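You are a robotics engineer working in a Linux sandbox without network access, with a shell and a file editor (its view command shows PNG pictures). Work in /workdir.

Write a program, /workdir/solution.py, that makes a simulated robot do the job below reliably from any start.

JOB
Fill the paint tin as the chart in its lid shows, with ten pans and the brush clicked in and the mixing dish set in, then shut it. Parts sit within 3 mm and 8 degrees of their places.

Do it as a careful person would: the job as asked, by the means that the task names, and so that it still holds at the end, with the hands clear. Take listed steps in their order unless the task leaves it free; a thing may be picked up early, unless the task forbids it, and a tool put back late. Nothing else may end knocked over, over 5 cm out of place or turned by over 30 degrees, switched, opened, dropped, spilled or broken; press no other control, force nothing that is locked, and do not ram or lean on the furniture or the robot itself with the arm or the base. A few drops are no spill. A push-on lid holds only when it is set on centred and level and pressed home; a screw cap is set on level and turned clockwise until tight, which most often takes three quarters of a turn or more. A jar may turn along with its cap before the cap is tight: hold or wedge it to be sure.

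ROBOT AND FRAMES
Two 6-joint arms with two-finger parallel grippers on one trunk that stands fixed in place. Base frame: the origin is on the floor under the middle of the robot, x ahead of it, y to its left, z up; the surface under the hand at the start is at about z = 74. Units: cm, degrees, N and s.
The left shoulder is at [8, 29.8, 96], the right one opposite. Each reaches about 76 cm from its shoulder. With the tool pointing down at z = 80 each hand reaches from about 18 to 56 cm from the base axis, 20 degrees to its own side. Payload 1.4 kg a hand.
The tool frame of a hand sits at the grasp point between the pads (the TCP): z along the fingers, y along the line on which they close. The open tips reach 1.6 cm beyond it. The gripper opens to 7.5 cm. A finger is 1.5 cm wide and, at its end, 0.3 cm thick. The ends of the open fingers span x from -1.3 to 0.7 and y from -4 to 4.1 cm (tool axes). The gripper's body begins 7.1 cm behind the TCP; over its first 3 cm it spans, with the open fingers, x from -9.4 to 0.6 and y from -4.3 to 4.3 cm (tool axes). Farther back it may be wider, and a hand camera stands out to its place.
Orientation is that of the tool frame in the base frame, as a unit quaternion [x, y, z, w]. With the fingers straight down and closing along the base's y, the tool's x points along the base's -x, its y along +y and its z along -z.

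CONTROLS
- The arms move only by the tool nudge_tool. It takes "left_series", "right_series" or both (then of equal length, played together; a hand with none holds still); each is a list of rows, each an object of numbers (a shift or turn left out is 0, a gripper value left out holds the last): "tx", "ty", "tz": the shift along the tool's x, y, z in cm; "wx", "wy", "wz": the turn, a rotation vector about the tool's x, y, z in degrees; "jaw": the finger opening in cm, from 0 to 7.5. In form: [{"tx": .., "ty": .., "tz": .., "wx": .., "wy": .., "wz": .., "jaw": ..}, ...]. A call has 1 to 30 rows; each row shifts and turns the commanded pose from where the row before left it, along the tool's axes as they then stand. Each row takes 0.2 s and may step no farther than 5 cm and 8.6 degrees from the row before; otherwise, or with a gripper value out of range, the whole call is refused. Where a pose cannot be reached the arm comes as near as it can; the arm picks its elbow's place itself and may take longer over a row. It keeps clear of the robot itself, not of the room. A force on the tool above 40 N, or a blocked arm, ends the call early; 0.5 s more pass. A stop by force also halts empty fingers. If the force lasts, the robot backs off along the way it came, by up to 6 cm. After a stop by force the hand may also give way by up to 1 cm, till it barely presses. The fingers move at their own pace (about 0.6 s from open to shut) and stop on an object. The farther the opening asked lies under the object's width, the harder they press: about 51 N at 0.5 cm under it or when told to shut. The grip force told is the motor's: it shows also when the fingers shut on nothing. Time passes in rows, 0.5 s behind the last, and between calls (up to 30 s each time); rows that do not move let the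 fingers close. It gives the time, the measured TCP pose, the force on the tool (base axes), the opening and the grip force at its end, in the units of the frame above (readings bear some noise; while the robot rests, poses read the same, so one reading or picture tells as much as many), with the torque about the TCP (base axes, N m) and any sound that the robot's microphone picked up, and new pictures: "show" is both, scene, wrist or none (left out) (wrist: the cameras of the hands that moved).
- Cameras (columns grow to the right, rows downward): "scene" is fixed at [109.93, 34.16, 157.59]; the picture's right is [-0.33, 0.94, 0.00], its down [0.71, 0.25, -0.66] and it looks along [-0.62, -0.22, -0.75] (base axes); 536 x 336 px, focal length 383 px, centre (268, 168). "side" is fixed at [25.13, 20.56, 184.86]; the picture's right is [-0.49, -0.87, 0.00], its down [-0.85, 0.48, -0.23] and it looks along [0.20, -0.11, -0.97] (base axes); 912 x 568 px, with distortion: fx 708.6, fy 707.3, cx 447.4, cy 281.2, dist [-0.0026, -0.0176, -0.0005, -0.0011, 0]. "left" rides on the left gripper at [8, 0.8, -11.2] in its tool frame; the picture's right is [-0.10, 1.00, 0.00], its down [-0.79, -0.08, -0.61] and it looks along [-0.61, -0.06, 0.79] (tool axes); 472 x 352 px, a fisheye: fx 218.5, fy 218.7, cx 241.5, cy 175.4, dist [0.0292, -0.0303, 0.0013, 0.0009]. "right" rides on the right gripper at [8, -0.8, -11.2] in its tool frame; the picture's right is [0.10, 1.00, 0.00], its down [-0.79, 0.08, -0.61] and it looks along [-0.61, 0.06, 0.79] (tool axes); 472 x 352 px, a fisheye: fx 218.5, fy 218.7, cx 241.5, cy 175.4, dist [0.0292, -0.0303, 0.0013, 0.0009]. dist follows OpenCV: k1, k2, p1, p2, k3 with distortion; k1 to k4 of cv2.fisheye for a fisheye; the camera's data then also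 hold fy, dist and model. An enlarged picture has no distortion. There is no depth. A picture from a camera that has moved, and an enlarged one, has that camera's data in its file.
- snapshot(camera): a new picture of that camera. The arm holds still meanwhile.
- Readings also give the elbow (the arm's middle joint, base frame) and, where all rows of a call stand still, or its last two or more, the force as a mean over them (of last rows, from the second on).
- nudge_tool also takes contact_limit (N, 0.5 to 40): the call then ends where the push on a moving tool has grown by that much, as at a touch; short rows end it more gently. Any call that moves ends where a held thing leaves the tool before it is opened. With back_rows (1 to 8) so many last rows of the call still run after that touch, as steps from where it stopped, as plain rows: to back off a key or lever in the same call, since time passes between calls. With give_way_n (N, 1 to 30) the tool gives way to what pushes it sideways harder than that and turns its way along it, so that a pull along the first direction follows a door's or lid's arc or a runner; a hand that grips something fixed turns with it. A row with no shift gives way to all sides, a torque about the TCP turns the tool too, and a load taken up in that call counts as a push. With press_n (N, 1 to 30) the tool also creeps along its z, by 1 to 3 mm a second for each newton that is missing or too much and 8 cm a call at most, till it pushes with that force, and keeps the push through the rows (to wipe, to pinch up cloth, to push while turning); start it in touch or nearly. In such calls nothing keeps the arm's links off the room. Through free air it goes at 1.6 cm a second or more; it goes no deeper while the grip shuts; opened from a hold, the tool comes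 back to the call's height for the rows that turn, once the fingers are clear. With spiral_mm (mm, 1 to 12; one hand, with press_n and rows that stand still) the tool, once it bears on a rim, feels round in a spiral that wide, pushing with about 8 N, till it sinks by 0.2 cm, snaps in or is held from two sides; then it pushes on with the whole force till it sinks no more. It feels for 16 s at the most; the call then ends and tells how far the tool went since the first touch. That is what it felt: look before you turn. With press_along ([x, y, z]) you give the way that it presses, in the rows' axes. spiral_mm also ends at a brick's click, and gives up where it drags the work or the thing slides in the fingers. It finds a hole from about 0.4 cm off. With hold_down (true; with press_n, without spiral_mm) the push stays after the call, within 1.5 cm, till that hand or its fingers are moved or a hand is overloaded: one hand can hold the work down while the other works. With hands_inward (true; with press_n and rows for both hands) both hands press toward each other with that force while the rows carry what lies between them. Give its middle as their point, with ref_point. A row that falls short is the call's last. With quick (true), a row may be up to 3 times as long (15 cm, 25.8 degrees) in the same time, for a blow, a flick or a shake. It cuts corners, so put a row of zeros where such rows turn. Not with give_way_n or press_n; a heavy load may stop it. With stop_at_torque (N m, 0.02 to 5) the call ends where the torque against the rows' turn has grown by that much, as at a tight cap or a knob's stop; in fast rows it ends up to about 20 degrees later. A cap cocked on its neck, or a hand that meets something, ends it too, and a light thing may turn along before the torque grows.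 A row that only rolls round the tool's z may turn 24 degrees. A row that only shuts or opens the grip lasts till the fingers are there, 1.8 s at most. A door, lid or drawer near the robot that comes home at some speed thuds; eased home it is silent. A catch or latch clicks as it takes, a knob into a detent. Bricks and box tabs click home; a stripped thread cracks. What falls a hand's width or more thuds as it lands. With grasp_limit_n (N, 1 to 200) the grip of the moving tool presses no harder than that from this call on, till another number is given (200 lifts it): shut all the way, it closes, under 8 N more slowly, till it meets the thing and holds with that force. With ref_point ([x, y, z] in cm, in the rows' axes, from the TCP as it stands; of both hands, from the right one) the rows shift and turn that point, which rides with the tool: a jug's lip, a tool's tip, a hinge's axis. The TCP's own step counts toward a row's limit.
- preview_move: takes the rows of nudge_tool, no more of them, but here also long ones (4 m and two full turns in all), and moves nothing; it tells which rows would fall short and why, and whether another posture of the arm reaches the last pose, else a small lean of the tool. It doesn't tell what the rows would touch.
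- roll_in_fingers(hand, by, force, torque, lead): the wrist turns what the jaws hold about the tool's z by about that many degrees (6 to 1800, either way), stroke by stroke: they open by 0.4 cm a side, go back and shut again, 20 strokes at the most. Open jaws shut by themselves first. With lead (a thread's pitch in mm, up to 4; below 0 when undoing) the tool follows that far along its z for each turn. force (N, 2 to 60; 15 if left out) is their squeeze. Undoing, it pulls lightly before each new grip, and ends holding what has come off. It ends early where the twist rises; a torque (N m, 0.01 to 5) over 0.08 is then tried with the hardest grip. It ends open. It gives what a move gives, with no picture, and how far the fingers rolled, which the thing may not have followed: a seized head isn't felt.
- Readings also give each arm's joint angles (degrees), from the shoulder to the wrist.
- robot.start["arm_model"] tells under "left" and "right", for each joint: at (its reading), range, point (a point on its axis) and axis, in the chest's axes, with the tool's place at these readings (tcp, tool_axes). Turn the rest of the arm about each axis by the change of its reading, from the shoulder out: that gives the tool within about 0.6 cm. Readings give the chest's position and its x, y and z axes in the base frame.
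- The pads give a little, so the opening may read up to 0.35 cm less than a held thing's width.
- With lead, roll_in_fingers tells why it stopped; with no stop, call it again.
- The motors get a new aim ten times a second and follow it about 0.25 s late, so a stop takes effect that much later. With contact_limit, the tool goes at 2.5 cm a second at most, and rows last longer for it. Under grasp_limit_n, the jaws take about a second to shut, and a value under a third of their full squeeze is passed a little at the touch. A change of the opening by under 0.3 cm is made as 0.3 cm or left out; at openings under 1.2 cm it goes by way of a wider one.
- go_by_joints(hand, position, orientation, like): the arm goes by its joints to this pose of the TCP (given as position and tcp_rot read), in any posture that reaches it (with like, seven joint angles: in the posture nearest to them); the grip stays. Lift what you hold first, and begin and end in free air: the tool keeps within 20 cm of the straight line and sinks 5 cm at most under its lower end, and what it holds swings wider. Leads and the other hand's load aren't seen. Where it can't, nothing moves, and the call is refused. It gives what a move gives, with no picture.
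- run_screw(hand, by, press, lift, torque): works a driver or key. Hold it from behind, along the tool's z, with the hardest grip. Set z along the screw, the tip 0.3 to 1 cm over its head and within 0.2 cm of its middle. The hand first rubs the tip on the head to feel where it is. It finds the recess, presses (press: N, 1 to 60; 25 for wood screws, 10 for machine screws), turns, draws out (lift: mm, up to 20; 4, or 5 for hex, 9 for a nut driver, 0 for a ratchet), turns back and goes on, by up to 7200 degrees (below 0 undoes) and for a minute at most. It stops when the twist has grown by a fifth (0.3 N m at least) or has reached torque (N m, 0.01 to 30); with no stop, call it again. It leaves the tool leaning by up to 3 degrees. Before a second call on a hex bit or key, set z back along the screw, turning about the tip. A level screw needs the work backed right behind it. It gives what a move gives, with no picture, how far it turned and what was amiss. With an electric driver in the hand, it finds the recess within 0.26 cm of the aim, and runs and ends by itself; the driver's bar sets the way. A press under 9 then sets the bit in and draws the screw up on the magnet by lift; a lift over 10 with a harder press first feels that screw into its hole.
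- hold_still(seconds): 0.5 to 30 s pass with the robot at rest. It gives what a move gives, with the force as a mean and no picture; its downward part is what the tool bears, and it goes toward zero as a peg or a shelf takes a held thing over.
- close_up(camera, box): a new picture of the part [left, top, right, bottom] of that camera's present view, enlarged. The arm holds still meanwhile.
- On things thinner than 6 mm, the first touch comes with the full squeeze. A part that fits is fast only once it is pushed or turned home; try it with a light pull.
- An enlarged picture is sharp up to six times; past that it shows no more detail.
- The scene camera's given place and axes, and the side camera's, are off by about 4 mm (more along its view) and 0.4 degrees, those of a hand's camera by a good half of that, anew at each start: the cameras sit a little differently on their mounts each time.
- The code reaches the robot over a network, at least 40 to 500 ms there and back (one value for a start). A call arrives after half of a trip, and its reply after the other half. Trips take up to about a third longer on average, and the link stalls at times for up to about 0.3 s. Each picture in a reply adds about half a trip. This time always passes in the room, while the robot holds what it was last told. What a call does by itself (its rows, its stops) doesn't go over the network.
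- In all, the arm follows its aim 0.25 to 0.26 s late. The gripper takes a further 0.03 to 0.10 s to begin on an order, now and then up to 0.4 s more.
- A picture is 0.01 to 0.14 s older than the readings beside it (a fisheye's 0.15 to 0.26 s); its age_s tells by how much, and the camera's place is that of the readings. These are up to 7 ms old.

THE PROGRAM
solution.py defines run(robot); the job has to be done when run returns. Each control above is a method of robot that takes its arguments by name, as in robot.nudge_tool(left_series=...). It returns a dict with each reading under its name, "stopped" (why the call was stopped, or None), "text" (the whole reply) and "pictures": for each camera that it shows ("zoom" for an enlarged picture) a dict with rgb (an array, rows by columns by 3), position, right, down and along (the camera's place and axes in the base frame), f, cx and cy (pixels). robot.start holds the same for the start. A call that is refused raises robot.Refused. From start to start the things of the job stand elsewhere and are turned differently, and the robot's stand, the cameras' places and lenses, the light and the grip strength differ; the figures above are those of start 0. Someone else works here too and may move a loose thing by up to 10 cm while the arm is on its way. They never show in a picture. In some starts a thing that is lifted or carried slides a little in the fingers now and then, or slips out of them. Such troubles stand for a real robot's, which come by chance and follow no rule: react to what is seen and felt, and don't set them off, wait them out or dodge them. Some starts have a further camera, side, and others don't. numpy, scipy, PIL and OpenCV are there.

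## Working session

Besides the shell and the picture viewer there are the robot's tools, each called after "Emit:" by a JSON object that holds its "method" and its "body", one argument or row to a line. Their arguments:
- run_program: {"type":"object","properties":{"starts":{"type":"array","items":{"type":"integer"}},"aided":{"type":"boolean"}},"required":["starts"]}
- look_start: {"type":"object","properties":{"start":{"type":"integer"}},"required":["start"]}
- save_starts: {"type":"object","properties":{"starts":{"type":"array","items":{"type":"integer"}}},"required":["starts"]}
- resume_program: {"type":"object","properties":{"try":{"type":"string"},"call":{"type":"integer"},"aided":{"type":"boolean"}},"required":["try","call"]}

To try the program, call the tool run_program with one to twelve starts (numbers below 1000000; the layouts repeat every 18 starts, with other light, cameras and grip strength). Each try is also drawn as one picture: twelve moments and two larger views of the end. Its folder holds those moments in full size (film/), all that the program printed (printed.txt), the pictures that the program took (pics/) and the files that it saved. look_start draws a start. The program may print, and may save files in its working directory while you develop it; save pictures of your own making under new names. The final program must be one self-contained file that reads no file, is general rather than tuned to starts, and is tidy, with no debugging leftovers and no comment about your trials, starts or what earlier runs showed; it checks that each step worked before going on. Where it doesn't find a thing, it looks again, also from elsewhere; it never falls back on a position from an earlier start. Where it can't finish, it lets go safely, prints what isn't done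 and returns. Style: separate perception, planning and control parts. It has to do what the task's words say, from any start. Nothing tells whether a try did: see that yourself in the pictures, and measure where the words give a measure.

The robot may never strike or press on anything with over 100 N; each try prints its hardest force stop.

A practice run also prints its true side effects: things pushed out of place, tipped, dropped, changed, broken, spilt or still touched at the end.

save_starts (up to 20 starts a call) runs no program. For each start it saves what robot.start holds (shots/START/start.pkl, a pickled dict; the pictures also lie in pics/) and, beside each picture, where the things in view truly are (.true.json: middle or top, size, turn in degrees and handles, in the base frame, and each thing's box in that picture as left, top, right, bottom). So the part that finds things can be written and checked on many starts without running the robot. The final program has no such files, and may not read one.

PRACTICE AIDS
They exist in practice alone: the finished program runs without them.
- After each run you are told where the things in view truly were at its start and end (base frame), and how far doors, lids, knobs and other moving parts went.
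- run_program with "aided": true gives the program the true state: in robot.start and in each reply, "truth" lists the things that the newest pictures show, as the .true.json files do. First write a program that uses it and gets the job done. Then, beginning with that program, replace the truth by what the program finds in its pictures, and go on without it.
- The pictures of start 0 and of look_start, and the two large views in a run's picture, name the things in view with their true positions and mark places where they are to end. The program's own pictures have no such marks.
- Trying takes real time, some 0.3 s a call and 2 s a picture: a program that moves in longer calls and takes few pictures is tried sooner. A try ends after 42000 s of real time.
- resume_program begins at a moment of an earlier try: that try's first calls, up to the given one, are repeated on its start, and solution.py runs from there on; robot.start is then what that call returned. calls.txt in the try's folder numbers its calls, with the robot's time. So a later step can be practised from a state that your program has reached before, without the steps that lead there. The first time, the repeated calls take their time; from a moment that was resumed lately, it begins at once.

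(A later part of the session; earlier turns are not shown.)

View /workdir/v/end310.png

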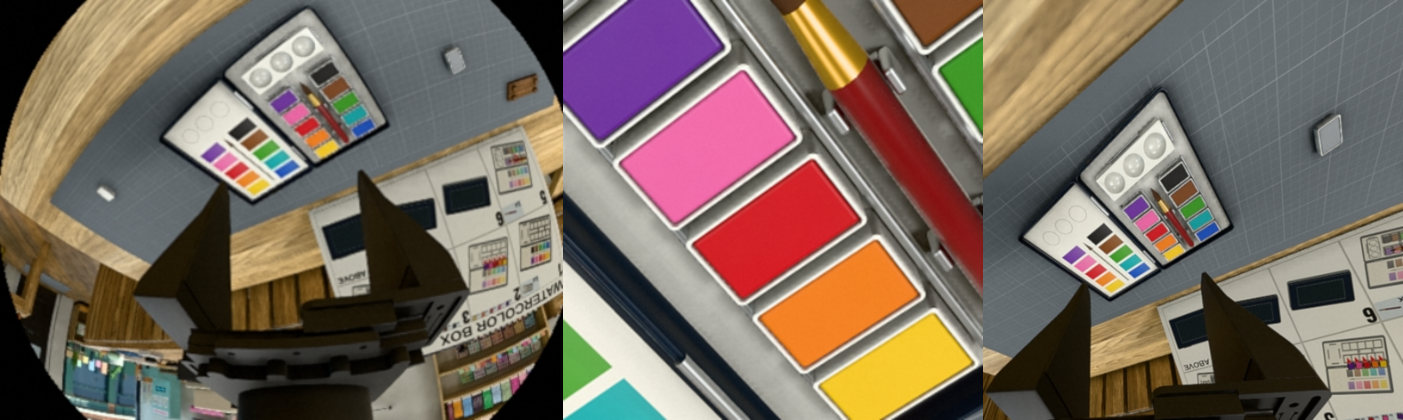

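Emit:
{"method": "run_program", "body": {
  "starts": [312,313,314,315,316,317,330,331,332,333,334,335]
}}

```text
start 312: the program ran to its end; ended at 1000 s after 689 calls; force stops 0; side effects: none; picture: runs/062_start312/film.png
truly, at the start (base frame, cm): paint tin middle [41.7, 12.4, 75.4], turned 14.0 degrees; mixing dish middle [48.9, 41.6, 75.3], turned 166.0 degrees; yellow paint pan middle [54.5, 19.4, 75.3], turned 2.0 degrees; orange paint pan middle [65.3, -13.6, 75.3], turned 83.0 degrees; red paint pan middle [41.2, 37.5, 75.3], turned -143.0 degrees; pink paint pan middle [40.3, -11.6, 75.0], turned 88.0 degrees; purple paint pan middle [58.5, 45.0, 75.3], turned 22.0 degrees; blue paint pan middle [45.1, -16.8, 75.3], turned 72.0 degrees; teal paint pan middle [61.0, -4.9, 75.3], turned -119.0 degrees; green paint pan middle [58.8, 21.8, 75.3], turned 62.0 degrees; brown paint pan middle [61.0, -30.0, 75.3], turned -21.0 degrees; black paint pan middle [58.0, 32.9, 75.3], turned -164.0 degrees; pocket brush middle [64.2, 40.2, 75.8], turned -90.0 degrees; paint tin lid middle [38.9, 23.9, 75.4], turned to 180.0 degrees (shut 0.0, open 180.0); grey work mat middle [56.0, 5.0, 74.4], turned -90.0 degrees; white paint pan middle [48.6, -24.8, 75.3], turned -91.0 degrees
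truly, at the end (base frame, cm): paint tin middle [41.9, 12.5, 75.4], turned 12.0 degrees; mixing dish middle [47.5, 13.7, 75.7], turned 12.0 degrees; yellow paint pan middle [34.6, 13.7, 75.7], turned 11.0 degrees; orange paint pan middle [36.8, 14.1, 75.7], turned 12.0 degrees; red paint pan middle [38.9, 14.6, 75.7], turned -168.0 degrees; pink paint pan middle [41.1, 15.1, 75.7], turned -168.0 degrees; purple paint pan middle [43.3, 15.5, 75.7], turned 12.0 degrees; blue paint pan middle [35.8, 8.4, 75.7], turned 13.0 degrees; teal paint pan middle [37.9, 8.8, 75.7], turned -168.0 degrees; green paint pan middle [40.1, 9.3, 75.7], turned -168.0 degrees; brown paint pan middle [42.2, 9.8, 75.7], turned 12.0 degrees; black paint pan middle [44.4, 10.2, 75.7], turned -167.0 degrees; pocket brush middle [39.4, 11.9, 75.8], turned 12.0 degrees; white paint pan middle [48.6, -24.8, 75.3], turned -91.0 degrees; grey paint pan middle [56.1, 28.3, 75.3], turned -80.0 degrees; paint tin lid middle [41.9, 12.5, 76.8], turned to -0.0 degrees (shut 0.0, open 180.0)
truly, parts that move: paint tin lid turns from 0 (shut) to 180 (open) degrees: 180 at the start, -0 to 180 on the way, -0 at the end
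The tin is filled and shut.

start 313: the program ran to its end; ended at 1249 s after 810 calls; force stops 0; side effects: none; picture: runs/062_start313/film.png
truly, at the start (base frame, cm): paint tin middle [44.6, 6.8, 75.4], turned 87.0 degrees; mixing dish middle [47.6, 36.9, 75.3], turned 76.0 degrees; yellow paint pan middle [55.2, 45.5, 75.3], turned 109.0 degrees; orange paint pan middle [56.2, 6.8, 75.3], turned 87.0 degrees; red paint pan middle [68.0, 29.8, 75.3], turned 138.0 degrees; pink paint pan middle [47.1, -16.5, 75.3], turned 165.0 degrees; purple paint pan middle [61.2, 13.1, 75.3], turned -87.0 degrees; blue paint pan middle [43.6, -9.8, 75.3], turned -171.0 degrees; teal paint pan middle [55.1, -10.5, 75.3], turned -89.0 degrees; green paint pan middle [55.0, 22.4, 75.3], turned -168.0 degrees; brown paint pan middle [58.3, -6.4, 75.3], turned 35.0 degrees; black paint pan middle [40.2, 39.1, 74.9], turned 6.0 degrees; pocket brush middle [64.2, 40.2, 75.8], turned -90.0 degrees; paint tin lid middle [32.8, 7.4, 75.4], turned to 180.0 degrees (shut 0.0, open 180.0); white paint pan middle [48.6, -24.8, 75.3], turned -91.0 degrees; grey paint pan middle [56.1, 28.3, 75.3], turned -80.0 degrees
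truly, at the end (base frame, cm): paint tin middle [46.2, 9.5, 75.4], turned 64.0 degrees; mixing dish middle [48.8, 14.7, 75.7], turned 64.0 degrees; yellow paint pan middle [40.9, 4.5, 75.7], turned 65.0 degrees; orange paint pan middle [41.8, 6.5, 75.7], turned 65.0 degrees; red paint pan middle [42.8, 8.5, 75.7], turned -116.0 degrees; pink paint pan middle [43.7, 10.5, 75.7], turned -116.0 degrees; purple paint pan middle [44.7, 12.5, 75.7], turned 64.0 degrees; blue paint pan middle [45.7, 2.2, 75.7], turned -116.0 degrees; teal paint pan middle [46.7, 4.2, 75.7], turned -115.0 degrees; green paint pan middle [47.6, 6.2, 75.7], turned 64.0 degrees; brown paint pan middle [48.6, 8.1, 75.7], turned 64.0 degrees; black paint pan middle [49.5, 10.1, 75.7], turned -116.0 degrees; pocket brush middle [45.1, 7.2, 75.9], turned 65.0 degrees; white paint pan middle [48.6, -24.8, 75.3], turned -91.0 degrees; grey paint pan middle [56.1, 28.3, 75.3], turned -80.0 degrees
truly, parts that move: paint tin lid turns from 0 (shut) to 180 (open) degrees: 180 at the start, -0 to 180 on the way, -0 at the end
The tin is filled and shut.

start 314: the program ran to its end; ended at 1594 s after 1126 calls; force stops 3, the hardest at 40 N; side effects: none; picture: runs/062_start314/film.png
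truly, at the start (base frame, cm): paint tin middle [47.2, 9.3, 75.6], turned 94.0 degrees; mixing dish middle [71.5, 24.3, 75.3], turned 48.0 degrees; yellow paint pan middle [54.5, 23.8, 75.3], turned 27.0 degrees; orange paint pan middle [71.5, -10.5, 75.3], turned 134.0 degrees; red paint pan middle [56.8, 37.0, 75.3], turned 145.0 degrees; pink paint pan middle [48.1, -15.5, 75.3], turned 79.0 degrees; purple paint pan middle [51.6, 39.5, 75.3], turned 9.0 degrees; blue paint pan middle [49.4, -25.8, 75.3], turned 110.0 degrees; teal paint pan middle [58.1, -23.7, 75.3], turned -142.0 degrees; green paint pan middle [44.8, 35.9, 74.9], turned 164.0 degrees; brown paint pan middle [65.1, -26.2, 75.3], turned -118.0 degrees; black paint pan middle [64.1, 33.3, 75.3], turned -163.0 degrees; pocket brush middle [69.2, 35.2, 75.8], turned -90.0 degrees; white paint pan middle [53.6, -29.8, 75.3], turned -91.0 degrees; paint tin lid middle [35.5, 8.5, 74.7], turned to 178.7 degrees (shut 0.0, open 180.0); grey paint pan middle [61.1, 23.3, 75.3], turned -80.0 degrees
truly, at the end (base frame, cm): paint tin middle [50.6, 8.1, 75.4], turned 70.0 degrees; mixing dish middle [52.6, 13.5, 75.7], turned -110.0 degrees; yellow paint pan middle [45.8, 2.6, 75.7], turned -110.0 degrees; orange paint pan middle [46.6, 4.7, 75.7], turned 72.0 degrees; red paint pan middle [47.3, 6.7, 75.7], turned 69.0 degrees; pink paint pan middle [48.0, 8.8, 75.7], turned -110.0 degrees; purple paint pan middle [48.8, 10.9, 75.7], turned -109.0 degrees; blue paint pan middle [50.9, 0.8, 75.7], turned -110.0 degrees; teal paint pan middle [51.6, 2.8, 75.7], turned 70.0 degrees; green paint pan middle [52.4, 4.9, 75.7], turned 70.0 degrees; brown paint pan middle [53.1, 7.0, 75.7], turned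 -110.0 degrees; black paint pan middle [53.9, 9.0, 75.7], turned 71.0 degrees; pocket brush middle [49.8, 5.7, 75.8], turned 70.0 degrees; white paint pan middle [53.6, -29.8, 75.3], turned -91.0 degrees
truly, parts that move: paint tin lid turns from 0 (shut) to 180 (open) degrees: 178.7 at the start, -0 to 180 on the way, -0 at the end
The tin is filled and shut.

start 315: the program ran to its end; ended at 1123 s after 858 calls; force stops 0; side effects: none; picture: runs/062_start315/film.png
truly, at the start (base frame, cm): paint tin middle [52.9, 8.9, 75.4], turned 91.0 degrees; mixing dish middle [39.7, 35.2, 75.3], turned 6.0 degrees; yellow paint pan middle [64.1, 15.9, 75.3], turned -16.0 degrees; orange paint pan middle [60.0, -9.3, 75.3], turned 17.0 degrees; red paint pan middle [51.3, 40.2, 75.3], turned -154.0 degrees; pink paint pan middle [42.1, -5.8, 75.3], turned 121.0 degrees; purple paint pan middle [53.2, 45.4, 75.3], turned 10.0 degrees; blue paint pan middle [42.6, -20.1, 75.3], turned -93.0 degrees; teal paint pan middle [59.7, -28.4, 75.3], turned 67.0 degrees; green paint pan middle [58.3, 20.8, 75.3], turned 96.0 degrees; brown paint pan middle [62.5, -22.9, 75.3], turned 54.0 degrees; black paint pan middle [66.3, 32.8, 75.3], turned -140.0 degrees; pocket brush middle [62.7, 41.8, 75.8], turned -89.0 degrees; white paint pan middle [48.3, -23.4, 75.3], turned -90.0 degrees; paint tin lid middle [41.1, 8.7, 75.4], turned to 180.0 degrees (shut 0.0, open 180.0); grey paint pan middle [54.8, 29.8, 75.3], turned -79.0 degrees
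truly, at the end (base frame, cm): paint tin middle [48.9, 9.0, 75.4], turned 65.0 degrees; mixing dish middle [51.4, 14.3, 75.7], turned -115.0 degrees; yellow paint pan middle [43.6, 4.0, 75.7], turned -116.0 degrees; orange paint pan middle [44.5, 6.0, 75.7], turned 65.0 degrees; red paint pan middle [45.4, 8.0, 75.7], turned 64.0 degrees; pink paint pan middle [46.4, 10.0, 75.7], turned 65.0 degrees; purple paint pan middle [47.3, 12.0, 75.7], turned -115.0 degrees; blue paint pan middle [48.4, 1.7, 75.7], turned 65.0 degrees; teal paint pan middle [49.4, 3.7, 75.7], turned 64.0 degrees; green paint pan middle [50.3, 5.7, 75.7], turned 65.0 degrees; brown paint pan middle [51.3, 7.7, 75.7], turned -116.0 degrees; black paint pan middle [52.2, 9.6, 75.7], turned 66.0 degrees; pocket brush middle [47.8, 6.7, 75.8], turned 65.0 degrees; white paint pan middle [48.3, -23.4, 75.3], turned -90.0 degrees; grey paint pan middle [54.8, 29.8, 75.3], turned -79.0 degrees; brush rest middle [62.8, 42.7, 75.4], turned -88.0 degrees
truly, parts that move: paint tin lid turns from 0 (shut) to 180 (open) degrees: 180 at the start, -0 to 180 on the way, -0 at the end
The tin is filled and shut.

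start 316: the program ran to its end; ended at 893 s after 699 calls; force stops 0; side effects: none; picture: runs/062_start316/film.png
truly, at the start (base frame, cm): paint tin middle [43.0, 14.1, 75.6], turned 91.0 degrees; mixing dish middle [42.7, 27.3, 75.3], turned 112.0 degrees; yellow paint pan middle [41.9, 37.0, 75.3], turned 39.0 degrees; orange paint pan middle [56.4, 5.0, 75.3], turned 127.0 degrees; red paint pan middle [57.2, 13.5, 75.3], turned 86.0 degrees; pink paint pan middle [43.2, -3.4, 75.3], turned -117.0 degrees; purple paint pan middle [54.9, 20.0, 75.3], turned 60.0 degrees; blue paint pan middle [46.6, 1.0, 75.3], turned -57.0 degrees; teal paint pan middle [60.6, -19.3, 75.3], turned -125.0 degrees; green paint pan middle [58.6, 49.8, 75.3], turned 67.0 degrees; brown paint pan middle [58.6, -3.4, 75.3], turned -46.0 degrees; black paint pan middle [45.2, 42.4, 75.3], turned -55.0 degrees; pocket brush middle [64.2, 45.2, 75.8], turned -90.0 degrees; paint tin lid middle [31.3, 13.8, 74.7], turned to 180.0 degrees (shut 0.0, open 180.0); white paint pan middle [48.6, -19.8, 75.3], turned -91.0 degrees; grey paint pan middle [56.1, 33.3, 75.3], turned -80.0 degrees
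truly, at the end (base frame, cm): paint tin middle [42.0, 11.5, 75.4], turned 65.0 degrees; mixing dish middle [44.4, 16.8, 75.7], turned 65.0 degrees; yellow paint pan middle [36.7, 6.5, 75.7], turned -114.0 degrees; orange paint pan middle [37.6, 8.5, 75.7], turned 65.0 degrees; red paint pan middle [38.5, 10.5, 75.7], turned -114.0 degrees; pink paint pan middle [39.4, 12.5, 75.7], turned -115.0 degrees; purple paint pan middle [40.4, 14.5, 75.7], turned 65.0 degrees; blue paint pan middle [41.6, 4.2, 75.7], turned -114.0 degrees; teal paint pan middle [42.5, 6.2, 75.7], turned -116.0 degrees; green paint pan middle [43.4, 8.2, 75.7], turned -114.0 degrees; brown paint pan middle [44.3, 10.2, 75.7], turned -115.0 degrees; black paint pan middle [45.3, 12.2, 75.7], turned 66.0 degrees; pocket brush middle [40.9, 9.3, 75.8], turned 65.0 degrees; grey paint pan middle [56.1, 33.3, 75.3], turned -80.0 degrees; white paint pan middle [48.6, -19.8, 75.3], turned -91.0 degrees; paint tin lid middle [42.0, 11.5, 76.8], turned to -0.0 degrees (shut 0.0, open 180.0)
truly, parts that move: paint tin lid turns from 0 (shut) to 180 (open) degrees: 180 at the start, -0 to 180 on the way, -0 at the end
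The tin is filled and shut.

start 317: the program ran to its end; ended at 1364 s after 800 calls; force stops 0; side effects: none; picture: runs/062_start317/film.png
truly, at the start (base frame, cm): paint tin middle [39.3, -6.7, 75.3], turned -5.0 degrees; mixing dish middle [55.2, 42.6, 75.3], turned -125.0 degrees; yellow paint pan middle [68.2, 17.0, 75.3], turned -134.0 degrees; orange paint pan middle [63.9, -5.1, 75.3], turned 69.0 degrees; red paint pan middle [51.0, 34.1, 75.3], turned 153.0 degrees; pink paint pan middle [42.2, -22.9, 75.3], turned -99.0 degrees; purple paint pan middle [55.2, 5.3, 75.3], turned -78.0 degrees; blue paint pan middle [50.7, -34.7, 75.3], turned 169.0 degrees; teal paint pan middle [62.6, -28.5, 75.3], turned -4.0 degrees; green paint pan middle [40.5, 26.7, 75.1], turned 28.0 degrees; brown paint pan middle [60.6, -37.5, 75.3], turned 64.0 degrees; black paint pan middle [64.0, 7.6, 75.3], turned -80.0 degrees; pocket brush middle [64.2, 35.2, 75.8], turned -90.0 degrees; paint tin lid middle [40.3, 5.1, 75.4], turned to 180.0 degrees (shut 0.0, open 180.0); white paint pan middle [48.6, -29.8, 75.3], turned -91.0 degrees; grey paint pan middle [56.1, 23.3, 75.3], turned -80.0 degrees
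truly, at the end (base frame, cm): paint tin middle [37.7, -11.9, 75.2], turned -2.0 degrees; mixing dish middle [43.4, -12.0, 75.9], turned 178.0 degrees; yellow paint pan middle [31.0, -9.0, 75.1], turned 178.0 degrees; orange paint pan middle [33.1, -9.0, 75.2], turned 178.0 degrees; red paint pan middle [35.3, -9.1, 75.3], turned 179.0 degrees; pink paint pan middle [37.5, -9.2, 75.5], turned -2.0 degrees; purple paint pan middle [39.7, -9.2, 75.6], turned -2.0 degrees; blue paint pan middle [30.8, -14.4, 75.0], turned 180.0 degrees; teal paint pan middle [33.0, -14.4, 75.2], turned -2.0 degrees; green paint pan middle [35.2, -14.5, 75.3], turned -2.0 degrees; brown paint pan middle [37.4, -14.6, 75.5], turned 179.0 degrees; black paint pan middle [39.6, -14.6, 75.6], turned 178.0 degrees; pocket brush middle [35.2, -11.8, 75.5], turned -1.0 degrees; white paint pan middle [48.6, -29.8, 75.3], turned -91.0 degrees; paint tin lid middle [37.6, -11.9, 76.5], turned to -0.0 degrees (shut 0.0, open 180.0)
truly, parts that move: paint tin lid turns from 0 (shut) to 180 (open) degrees: 180 at the start, -0 to 180 on the way, -0 at the end
The tin is filled and shut.

start 330: the program ran to its end; ended at 970 s after 581 calls; force stops 0; side effects: none; picture: runs/062_start330/film.png
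truly, at the start (base frame, cm): paint tin middle [41.7, 12.4, 75.4], turned 14.0 degrees; mixing dish middle [48.9, 41.6, 75.3], turned 166.0 degrees; yellow paint pan middle [54.5, 19.4, 75.3], turned 2.0 degrees; orange paint pan middle [65.3, -13.6, 75.3], turned 83.0 degrees; red paint pan middle [41.2, 37.5, 75.3], turned -143.0 degrees; pink paint pan middle [40.3, -11.6, 75.0], turned 88.0 degrees; purple paint pan middle [58.5, 45.0, 75.3], turned 22.0 degrees; blue paint pan middle [45.1, -16.8, 75.3], turned 72.0 degrees; teal paint pan middle [61.0, -4.9, 75.3], turned -119.0 degrees; green paint pan middle [58.8, 21.8, 75.3], turned 62.0 degrees; brown paint pan middle [61.0, -30.0, 75.3], turned -21.0 degrees; black paint pan middle [58.0, 32.9, 75.3], turned -164.0 degrees; pocket brush middle [64.2, 40.2, 75.8], turned -90.0 degrees; paint tin lid middle [38.9, 23.9, 75.4], turned to 180.0 degrees (shut 0.0, open 180.0); white paint pan middle [48.6, -24.8, 75.3], turned -91.0 degrees; grey paint pan middle [56.1, 28.3, 75.3], turned -80.0 degrees
truly, at the end (base frame, cm): paint tin middle [41.2, 12.1, 75.4], turned 13.0 degrees; mixing dish middle [46.8, 13.3, 75.7], turned 12.0 degrees; yellow paint pan middle [34.0, 13.2, 75.7], turned 13.0 degrees; orange paint pan middle [36.1, 13.7, 75.7], turned 12.0 degrees; red paint pan middle [38.3, 14.2, 75.7], turned -168.0 degrees; pink paint pan middle [40.4, 14.7, 75.7], turned -168.0 degrees; purple paint pan middle [42.5, 15.1, 75.7], turned 13.0 degrees; blue paint pan middle [35.1, 8.0, 75.7], turned 12.0 degrees; teal paint pan middle [37.3, 8.4, 75.7], turned -167.0 degrees; green paint pan middle [39.4, 8.9, 75.7], turned -168.0 degrees; brown paint pan middle [41.6, 9.4, 75.7], turned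 12.0 degrees; black paint pan middle [43.7, 9.9, 75.7], turned -168.0 degrees; pocket brush middle [38.6, 11.5, 75.9], turned 12.0 degrees; white paint pan middle [48.6, -24.8, 75.3], turned -91.0 degrees; grey paint pan middle [56.1, 28.3, 75.3], turned -79.0 degrees; paint tin lid middle [41.2, 12.1, 76.8], turned to -0.0 degrees (shut 0.0, open 180.0)
truly, parts that move: paint tin lid turns from 0 (shut) to 180 (open) degrees: 180 at the start, -0 to 180 on the way, -0 at the end
The tin is filled and shut.

start 331: the program ran to its end; ended at 1141 s after 727 calls; force stops 0; side effects: none; picture: runs/062_start331/film.png
truly, at the start (base frame, cm): paint tin middle [44.6, 6.8, 75.4], turned 87.0 degrees; mixing dish middle [47.6, 36.9, 75.3], turned 76.0 degrees; yellow paint pan middle [55.2, 45.5, 75.3], turned 109.0 degrees; orange paint pan middle [56.2, 6.8, 75.3], turned 87.0 degrees; red paint pan middle [68.0, 29.8, 75.3], turned 138.0 degrees; pink paint pan middle [47.1, -16.5, 75.3], turned 165.0 degrees; purple paint pan middle [61.2, 13.1, 75.3], turned -87.0 degrees; blue paint pan middle [43.6, -9.8, 75.3], turned -171.0 degrees; teal paint pan middle [55.1, -10.5, 75.3], turned -89.0 degrees; green paint pan middle [55.0, 22.4, 75.3], turned -168.0 degrees; brown paint pan middle [58.3, -6.4, 75.3], turned 35.0 degrees; black paint pan middle [40.2, 39.1, 74.9], turned 6.0 degrees; pocket brush middle [64.2, 40.2, 75.8], turned -90.0 degrees; paint tin lid middle [32.8, 7.4, 75.4], turned to 180.0 degrees (shut 0.0, open 180.0); white paint pan middle [48.6, -24.8, 75.3], turned -91.0 degrees; grey paint pan middle [56.1, 28.3, 75.3], turned -80.0 degrees
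truly, at the end (base frame, cm): paint tin middle [46.7, 8.6, 75.4], turned 62.0 degrees; mixing dish middle [49.3, 13.7, 75.7], turned 62.0 degrees; yellow paint pan middle [41.1, 3.8, 75.7], turned -117.0 degrees; orange paint pan middle [42.1, 5.7, 75.7], turned 63.0 degrees; red paint pan middle [43.1, 7.7, 75.7], turned 62.0 degrees; pink paint pan middle [44.2, 9.6, 75.7], turned -118.0 degrees; purple paint pan middle [45.2, 11.6, 75.7], turned 62.0 degrees; blue paint pan middle [45.9, 1.3, 75.7], turned -118.0 degrees; teal paint pan middle [46.9, 3.2, 75.7], turned -117.0 degrees; green paint pan middle [47.9, 5.2, 75.7], turned 62.0 degrees; brown paint pan middle [48.9, 7.1, 75.7], turned 62.0 degrees; black paint pan middle [50.0, 9.1, 75.7], turned -118.0 degrees; pocket brush middle [45.5, 6.3, 75.8], turned 62.0 degrees; white paint pan middle [48.6, -24.8, 75.3], turned -91.0 degrees; grey paint pan middle [56.1, 28.3, 75.3], turned -80.0 degrees
truly, parts that move: paint tin lid turns from 0 (shut) to 180 (open) degrees: 180 at the start, -0 to 180 on the way, -0 at the end
The tin is filled and shut.

start 332: the program ran to its end; ended at 1378 s after 1035 calls; force stops 4, the hardest at 40 N; side effects: none; picture: runs/062_start332/film.png
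truly, at the start (base frame, cm): paint tin middle [47.2, 9.3, 75.6], turned 94.0 degrees; mixing dish middle [71.5, 24.3, 75.3], turned 48.0 degrees; yellow paint pan middle [54.5, 23.8, 75.3], turned 27.0 degrees; orange paint pan middle [71.5, -10.5, 75.3], turned 134.0 degrees; red paint pan middle [56.8, 37.0, 75.3], turned 145.0 degrees; pink paint pan middle [48.1, -15.5, 75.3], turned 79.0 degrees; purple paint pan middle [51.6, 39.5, 75.3], turned 9.0 degrees; blue paint pan middle [49.4, -25.8, 75.3], turned 110.0 degrees; teal paint pan middle [58.1, -23.7, 75.3], turned -142.0 degrees; green paint pan middle [44.8, 35.9, 74.9], turned 164.0 degrees; brown paint pan middle [65.1, -26.2, 75.3], turned -118.0 degrees; black paint pan middle [64.1, 33.3, 75.3], turned -163.0 degrees; pocket brush middle [69.2, 35.2, 75.8], turned -90.0 degrees; paint tin lid middle [35.5, 8.5, 74.7], turned to 178.7 degrees (shut 0.0, open 180.0); white paint pan middle [53.6, -29.8, 75.3], turned -91.0 degrees; grey paint pan middle [61.1, 23.3, 75.3], turned -80.0 degrees
truly, at the end (base frame, cm): paint tin middle [52.7, 3.4, 75.4], turned 44.0 degrees; mixing dish middle [56.8, 7.5, 75.7], turned 44.0 degrees; yellow paint pan middle [46.0, 0.6, 75.7], turned -136.0 degrees; orange paint pan middle [47.6, 2.1, 75.7], turned -136.0 degrees; red paint pan middle [49.1, 3.7, 75.7], turned 44.0 degrees; pink paint pan middle [50.7, 5.2, 75.7], turned 44.0 degrees; purple paint pan middle [52.3, 6.7, 75.7], turned -136.0 degrees; blue paint pan middle [49.8, -3.3, 75.7], turned -136.0 degrees; teal paint pan middle [51.3, -1.7, 75.7], turned -135.0 degrees; green paint pan middle [52.9, -0.2, 75.7], turned 44.0 degrees; brown paint pan middle [54.5, 1.3, 75.7], turned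 -136.0 degrees; black paint pan middle [56.0, 2.9, 75.7], turned 45.0 degrees; pocket brush middle [50.9, 1.7, 75.8], turned 43.0 degrees; white paint pan middle [53.6, -29.8, 75.3], turned -91.0 degrees
truly, parts that move: paint tin lid turns from 0 (shut) to 180 (open) degrees: 178.7 at the start, -0 to 180 on the way, -0 at the end
The tin is filled and shut.

start 333: the program ran to its end; ended at 1111 s after 756 calls; force stops 0; side effects: none; picture: runs/062_start333/film.png
truly, at the start (base frame, cm): paint tin middle [52.9, 8.9, 75.4], turned 91.0 degrees; mixing dish middle [39.7, 35.2, 75.3], turned 6.0 degrees; yellow paint pan middle [64.1, 15.9, 75.3], turned -16.0 degrees; orange paint pan middle [60.0, -9.3, 75.3], turned 17.0 degrees; red paint pan middle [51.3, 40.2, 75.3], turned -154.0 degrees; pink paint pan middle [42.1, -5.8, 75.3], turned 121.0 degrees; purple paint pan middle [53.2, 45.4, 75.3], turned 10.0 degrees; blue paint pan middle [42.6, -20.1, 75.3], turned -93.0 degrees; teal paint pan middle [59.7, -28.4, 75.3], turned 67.0 degrees; green paint pan middle [58.3, 20.8, 75.3], turned 96.0 degrees; brown paint pan middle [62.5, -22.9, 75.3], turned 54.0 degrees; black paint pan middle [66.3, 32.8, 75.3], turned -140.0 degrees; pocket brush middle [62.7, 41.8, 75.8], turned -89.0 degrees; grey paint pan middle [54.8, 29.8, 75.3], turned -79.0 degrees; paint tin lid middle [41.1, 8.7, 75.4], turned to 180.0 degrees (shut 0.0, open 180.0); white paint pan middle [48.3, -23.4, 75.3], turned -90.0 degrees
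truly, at the end (base frame, cm): paint tin middle [51.3, 6.8, 75.4], turned 37.0 degrees; mixing dish middle [56.0, 10.2, 75.7], turned -142.0 degrees; yellow paint pan middle [44.3, 4.9, 75.7], turned -144.0 degrees; red paint pan middle [47.8, 7.5, 75.7], turned 37.0 degrees; pink paint pan middle [49.6, 8.8, 75.7], turned 36.0 degrees; purple paint pan middle [51.3, 10.1, 75.7], turned -143.0 degrees; teal paint pan middle [49.3, 1.9, 75.7], turned 37.0 degrees; green paint pan middle [51.0, 3.2, 75.7], turned 37.0 degrees; brown paint pan middle [52.8, 4.5, 75.7], turned 36.0 degrees; black paint pan middle [54.6, 5.8, 75.7], turned 37.0 degrees; pocket brush middle [49.3, 5.3, 75.8], turned 37.0 degrees; white paint pan middle [48.3, -23.4, 75.3], turned -90.0 degrees; grey paint pan middle [54.8, 29.8, 75.3], turned -78.0 degrees; brush rest middle [62.6, 42.7, 75.4], turned -88.0 degrees
truly, parts that move: paint tin lid turns from 0 (shut) to 180 (open) degrees: 180 at the start, -0 to 180 on the way, -0 at the end
The tin is filled and shut.

start 334: the program ran to its end; ended at 1019 s after 786 calls; force stops 0; side effects: none; picture: runs/062_start334/film.png
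truly, at the start (base frame, cm): paint tin middle [43.0, 14.1, 75.6], turned 91.0 degrees; mixing dish middle [42.7, 27.3, 75.3], turned 112.0 degrees; yellow paint pan middle [41.9, 37.0, 75.3], turned 39.0 degrees; orange paint pan middle [56.4, 5.0, 75.3], turned 127.0 degrees; red paint pan middle [57.2, 13.5, 75.3], turned 86.0 degrees; pink paint pan middle [43.2, -3.4, 75.3], turned -117.0 degrees; purple paint pan middle [54.9, 20.0, 75.3], turned 60.0 degrees; blue paint pan middle [46.6, 1.0, 75.3], turned -57.0 degrees; teal paint pan middle [60.6, -19.3, 75.3], turned -125.0 degrees; green paint pan middle [58.6, 49.8, 75.3], turned 67.0 degrees; brown paint pan middle [58.6, -3.4, 75.3], turned -46.0 degrees; black paint pan middle [45.2, 42.4, 75.3], turned -55.0 degrees; pocket brush middle [64.2, 45.2, 75.8], turned -90.0 degrees; white paint pan middle [48.6, -19.8, 75.3], turned -91.0 degrees; paint tin lid middle [31.3, 13.8, 74.7], turned to 180.0 degrees (shut 0.0, open 180.0); grey paint pan middle [56.1, 33.3, 75.3], turned -80.0 degrees
truly, at the end (base frame, cm): paint tin middle [42.1, 11.0, 75.4], turned 64.0 degrees; mixing dish middle [44.6, 16.3, 75.7], turned 64.0 degrees; yellow paint pan middle [36.7, 6.1, 75.7], turned -116.0 degrees; orange paint pan middle [37.6, 8.1, 75.7], turned 64.0 degrees; red paint pan middle [38.6, 10.1, 75.7], turned -116.0 degrees; pink paint pan middle [39.6, 12.0, 75.7], turned -115.0 degrees; purple paint pan middle [40.5, 14.0, 75.7], turned 64.0 degrees; blue paint pan middle [41.5, 3.7, 75.7], turned -115.0 degrees; teal paint pan middle [42.5, 5.7, 75.7], turned -116.0 degrees; green paint pan middle [43.4, 7.7, 75.7], turned -115.0 degrees; brown paint pan middle [44.4, 9.6, 75.7], turned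 -116.0 degrees; black paint pan middle [45.4, 11.6, 75.7], turned 64.0 degrees; pocket brush middle [41.0, 8.8, 75.8], turned 63.0 degrees; grey paint pan middle [56.1, 33.3, 75.3], turned -80.0 degrees; white paint pan middle [48.6, -19.8, 75.3], turned -91.0 degrees; paint tin lid middle [42.1, 11.0, 76.8], turned to -0.0 degrees (shut 0.0, open 180.0)
truly, parts that move: paint tin lid turns from 0 (shut) to 180 (open) degrees: 180 at the start, -0 to 180 on the way, -0 at the end
The tin is filled and shut.

start 335: the program ran to its end; ended at 1326 s after 765 calls; force stops 0; side effects: none; picture: runs/062_start335/film.png
truly, at the start (base frame, cm): paint tin middle [39.3, -6.7, 75.3], turned -5.0 degrees; mixing dish middle [55.2, 42.6, 75.3], turned -125.0 degrees; yellow paint pan middle [68.2, 17.0, 75.3], turned -134.0 degrees; orange paint pan middle [63.9, -5.1, 75.3], turned 69.0 degrees; red paint pan middle [51.0, 34.1, 75.3], turned 153.0 degrees; pink paint pan middle [42.2, -22.9, 75.3], turned -99.0 degrees; purple paint pan middle [55.2, 5.3, 75.3], turned -78.0 degrees; blue paint pan middle [50.7, -34.7, 75.3], turned 169.0 degrees; teal paint pan middle [62.6, -28.5, 75.3], turned -4.0 degrees; green paint pan middle [40.5, 26.7, 75.1], turned 28.0 degrees; brown paint pan middle [60.6, -37.5, 75.3], turned 64.0 degrees; black paint pan middle [64.0, 7.6, 75.3], turned -80.0 degrees; pocket brush middle [64.2, 35.2, 75.8], turned -90.0 degrees; paint tin lid middle [40.3, 5.1, 75.4], turned to 180.0 degrees (shut 0.0, open 180.0); white paint pan middle [48.6, -29.8, 75.3], turned -91.0 degrees; grey paint pan middle [56.1, 23.3, 75.3], turned -80.0 degrees
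truly, at the end (base frame, cm): paint tin middle [38.0, -12.0, 75.2], turned 0.0 degrees; mixing dish middle [43.7, -11.9, 75.9], turned 180.0 degrees; yellow paint pan middle [31.2, -9.2, 75.0], turned 179.0 degrees; orange paint pan middle [33.4, -9.2, 75.2], turned 180.0 degrees; red paint pan middle [35.6, -9.3, 75.3], turned -180.0 degrees; pink paint pan middle [37.8, -9.3, 75.5], turned 0.0 degrees; purple paint pan middle [40.0, -9.3, 75.6], turned 0.0 degrees; blue paint pan middle [31.2, -14.6, 75.0], turned 180.0 degrees; teal paint pan middle [33.4, -14.6, 75.2], turned 0.0 degrees; green paint pan middle [35.6, -14.7, 75.3], turned 0.0 degrees; brown paint pan middle [37.7, -14.7, 75.5], turned -180.0 degrees; black paint pan middle [39.9, -14.7, 75.6], turned -179.0 degrees; pocket brush middle [35.5, -12.0, 75.5], turned 0.0 degrees; white paint pan middle [48.6, -29.8, 75.3], turned -91.0 degrees; paint tin lid middle [37.9, -12.0, 76.5], turned to -0.0 degrees (shut 0.0, open 180.0)
truly, parts that move: paint tin lid turns from 0 (shut) to 180 (open) degrees: 180 at the start, -0 to 180 on the way, -0 at the end
The tin is filled and shut.
```

```bash
cd /workdir && cat > t92.py <<'E'
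import numpy as np
R={312:"41.9 12.5 12|47.5 13.7 12|34.6 13.7 11|36.8 14.1 12|38.9 14.6 -168|41.1 15.1 -168|43.3 15.5 12|35.8 8.4 13|37.9 8.8 -168|40.1 9.3 -168|42.2 9.8 12|44.4 10.2 -167|39.4 11.9 12",
313:"46.2 9.5 64|48.8 14.7 64|40.9 4.5 65|41.8 6.5 65|42.8 8.5 -116|43.7 10.5 -116|44.7 12.5 64|45.7 2.2 -116|46.7 4.2 -115|47.6 6.2 64|48.6 8.1 64|49.5 10.1 -116|45.1 7.2 65",
314:"50.6 8.1 70|52.6 13.5 -110|45.8 2.6 -110|46.6 4.7 72|47.3 6.7 69|48.0 8.8 -110|48.8 10.9 -109|50.9 0.8 -110|51.6 2.8 70|52.4 4.9 70|53.1 7.0 -110|53.9 9.0 71|49.8 5.7 70",
315:"48.9 9.0 65|51.4 14.3 -115|43.6 4.0 -116|44.5 6.0 65|45.4 8.0 64|46.4 10.0 65|47.3 12.0 -115|48.4 1.7 65|49.4 3.7 64|50.3 5.7 65|51.3 7.7 -116|52.2 9.6 66|47.8 6.7 65",
316:"42.0 11.5 65|44.4 16.8 65|36.7 6.5 -114|37.6 8.5 65|38.5 10.5 -114|39.4 12.5 -115|40.4 14.5 65|41.6 4.2 -114|42.5 6.2 -116|43.4 8.2 -114|44.3 10.2 -115|45.3 12.2 66|40.9 9.3 65",
317:"37.7 -11.9 -2|43.4 -12.0 178|31.0 -9.0 178|33.1 -9.0 178|35.3 -9.1 179|37.5 -9.2 -2|39.7 -9.2 -2|30.8 -14.4 180|33.0 -14.4 -2|35.2 -14.5 -2|37.4 -14.6 179|39.6 -14.6 178|35.2 -11.8 -1",
330:"41.2 12.1 13|46.8 13.3 12|34.0 13.2 13|36.1 13.7 12|38.3 14.2 -168|40.4 14.7 -168|42.5 15.1 13|35.1 8.0 12|37.3 8.4 -167|39.4 8.9 -168|41.6 9.4 12|43.7 9.9 -168|38.6 11.5 12",
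331:"46.7 8.6 62|49.3 13.7 62|41.1 3.8 -117|42.1 5.7 63|43.1 7.7 62|44.2 9.6 -118|45.2 11.6 62|45.9 1.3 -118|46.9 3.2 -117|47.9 5.2 62|48.9 7.1 62|50.0 9.1 -118|45.5 6.3 62",
332:"52.7 3.4 44|56.8 7.5 44|46.0 0.6 -136|47.6 2.1 -136|49.1 3.7 44|50.7 5.2 44|52.3 6.7 -136|49.8 -3.3 -136|51.3 -1.7 -135|52.9 -0.2 44|54.5 1.3 -136|56.0 2.9 45|50.9 1.7 43",
333:"51.3 6.8 37|56.0 10.2 -142|44.3 4.9 -144|nan nan nan|47.8 7.5 37|49.6 8.8 36|51.3 10.1 -143|nan nan nan|49.3 1.9 37|51.0 3.2 37|52.8 4.5 36|54.6 5.8 37|49.3 5.3 37",
334:"42.1 11.0 64|44.6 16.3 64|36.7 6.1 -116|37.6 8.1 64|38.6 10.1 -116|39.6 12.0 -115|40.5 14.0 64|41.5 3.7 -115|42.5 5.7 -116|43.4 7.7 -115|44.4 9.6 -116|45.4 11.6 64|41.0 8.8 63",
335:"38.0 -12.0 0|43.7 -11.9 180|31.2 -9.2 179|33.4 -9.2 180|35.6 -9.3 -180|37.8 -9.3 0|40.0 -9.3 0|31.2 -14.6 180|33.4 -14.6 0|35.6 -14.7 0|37.7 -14.7 -180|39.9 -14.7 -179|35.5 -12.0 0"}
E
sed -n '/^S=np/,$p' t91.py >> t92.py && python3 t92.py; cmp solution.py final_v1.py && cmp solution.py runs/062_start335/solution.py && echo "same file"; cat runs/06[12]_*/printed.txt | sort | uniq -c
python3 - <<'E'
import cv2,glob,numpy as np
d='/workdir/runs/062_start333/pics/'
f=sorted(glob.glob(d+'*.png'),key=lambda p:int(p.split('/')[-1].split('_')[0]))[-30:]
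ims=[]
for p in f:
    im=cv2.resize(cv2.imread(p),(250,210)); cv2.putText(im,p.split('/')[-1][:-4],(4,16),0,.5,(0,255,255),1); ims.append(im)
cv2.imwrite('/workdir/v/end333.png',np.vstack([np.hstack(ims[i:i+6]) for i in range(0,30,6)]))
E
```

```text
312 worst 1.4 mm, 1 deg; brush way 0
313 worst 1.3 mm, 1 deg; brush way 1
314 worst 1.1 mm, 2 deg; brush way 0
315 worst 1.0 mm, 1 deg; brush way 0
316 worst 0.8 mm, 1 deg; brush way 0
317 worst 1.4 mm, 2 deg; brush way 1
330 worst 2.2 mm, 1 deg; brush way -1
331 worst 1.5 mm, 1 deg; brush way 0
332 worst 1.2 mm, 1 deg; brush way -1
333 worst 1.1 mm, 1 deg; brush way 0
334 worst 1.0 mm, 1 deg; brush way -1
335 worst 1.4 mm, 1 deg; brush way 0
same file
     24 The tin is filled and shut.
```

View /workdir/v/end333.png

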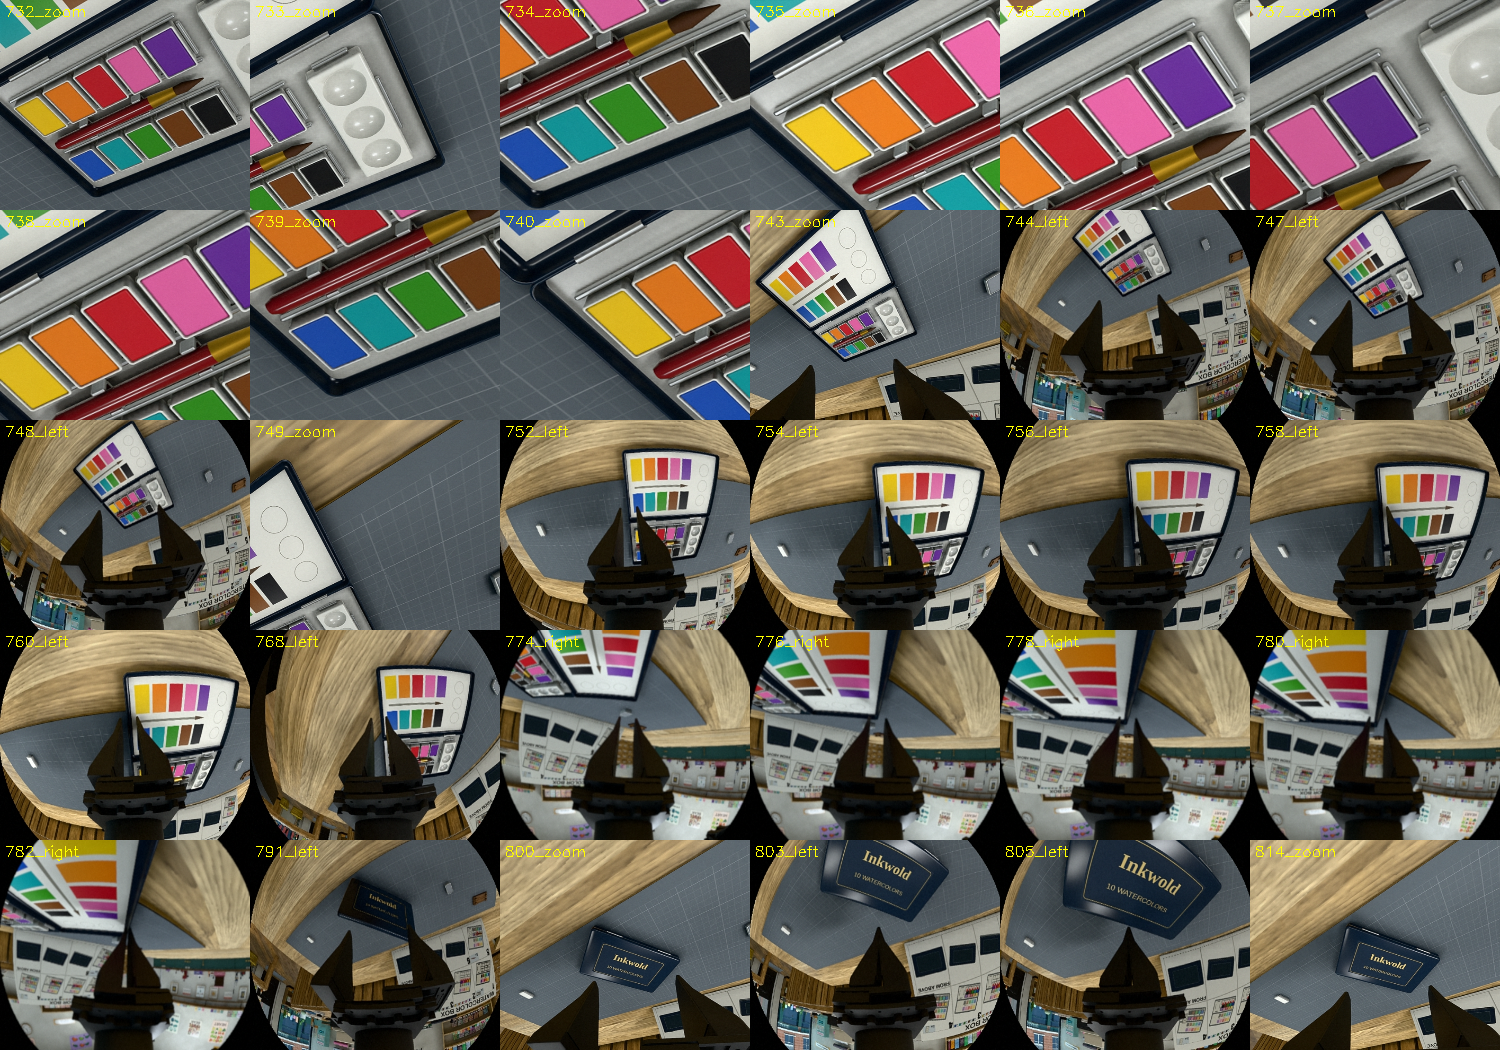

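View /workdir/runs/062_start332/film.png

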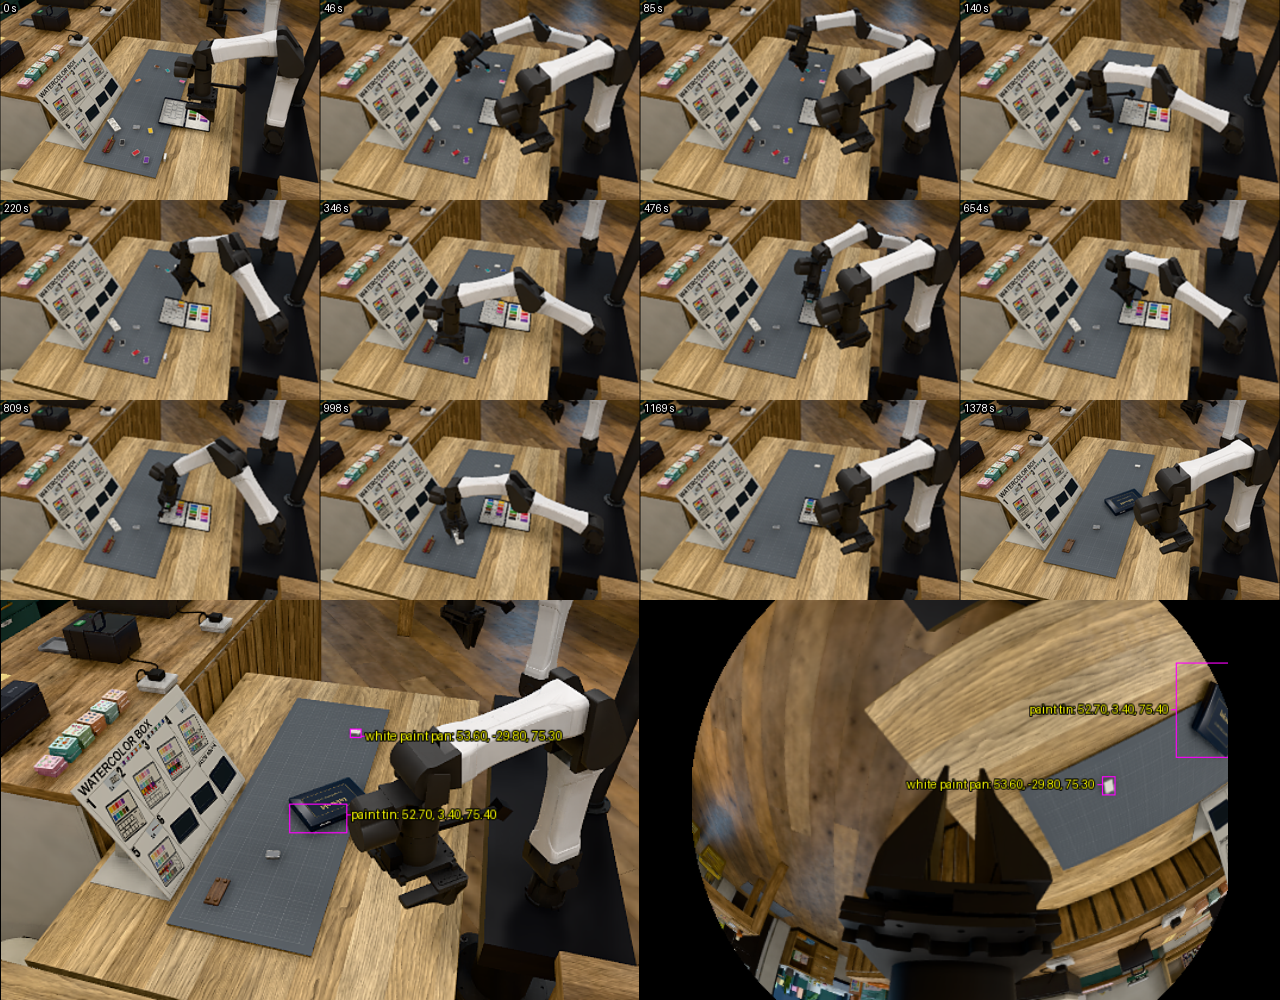

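```bash
cd /workdir && cmp solution.py final_v1.py && echo identical && python3 -m py_compile solution.py && echo compiles && wc -l solution.py && grep -n -i -E "truth|pickle|open\(|dbg|imwrite" solution.py | head
```

```text
identical
compiles
2855 solution.py
```

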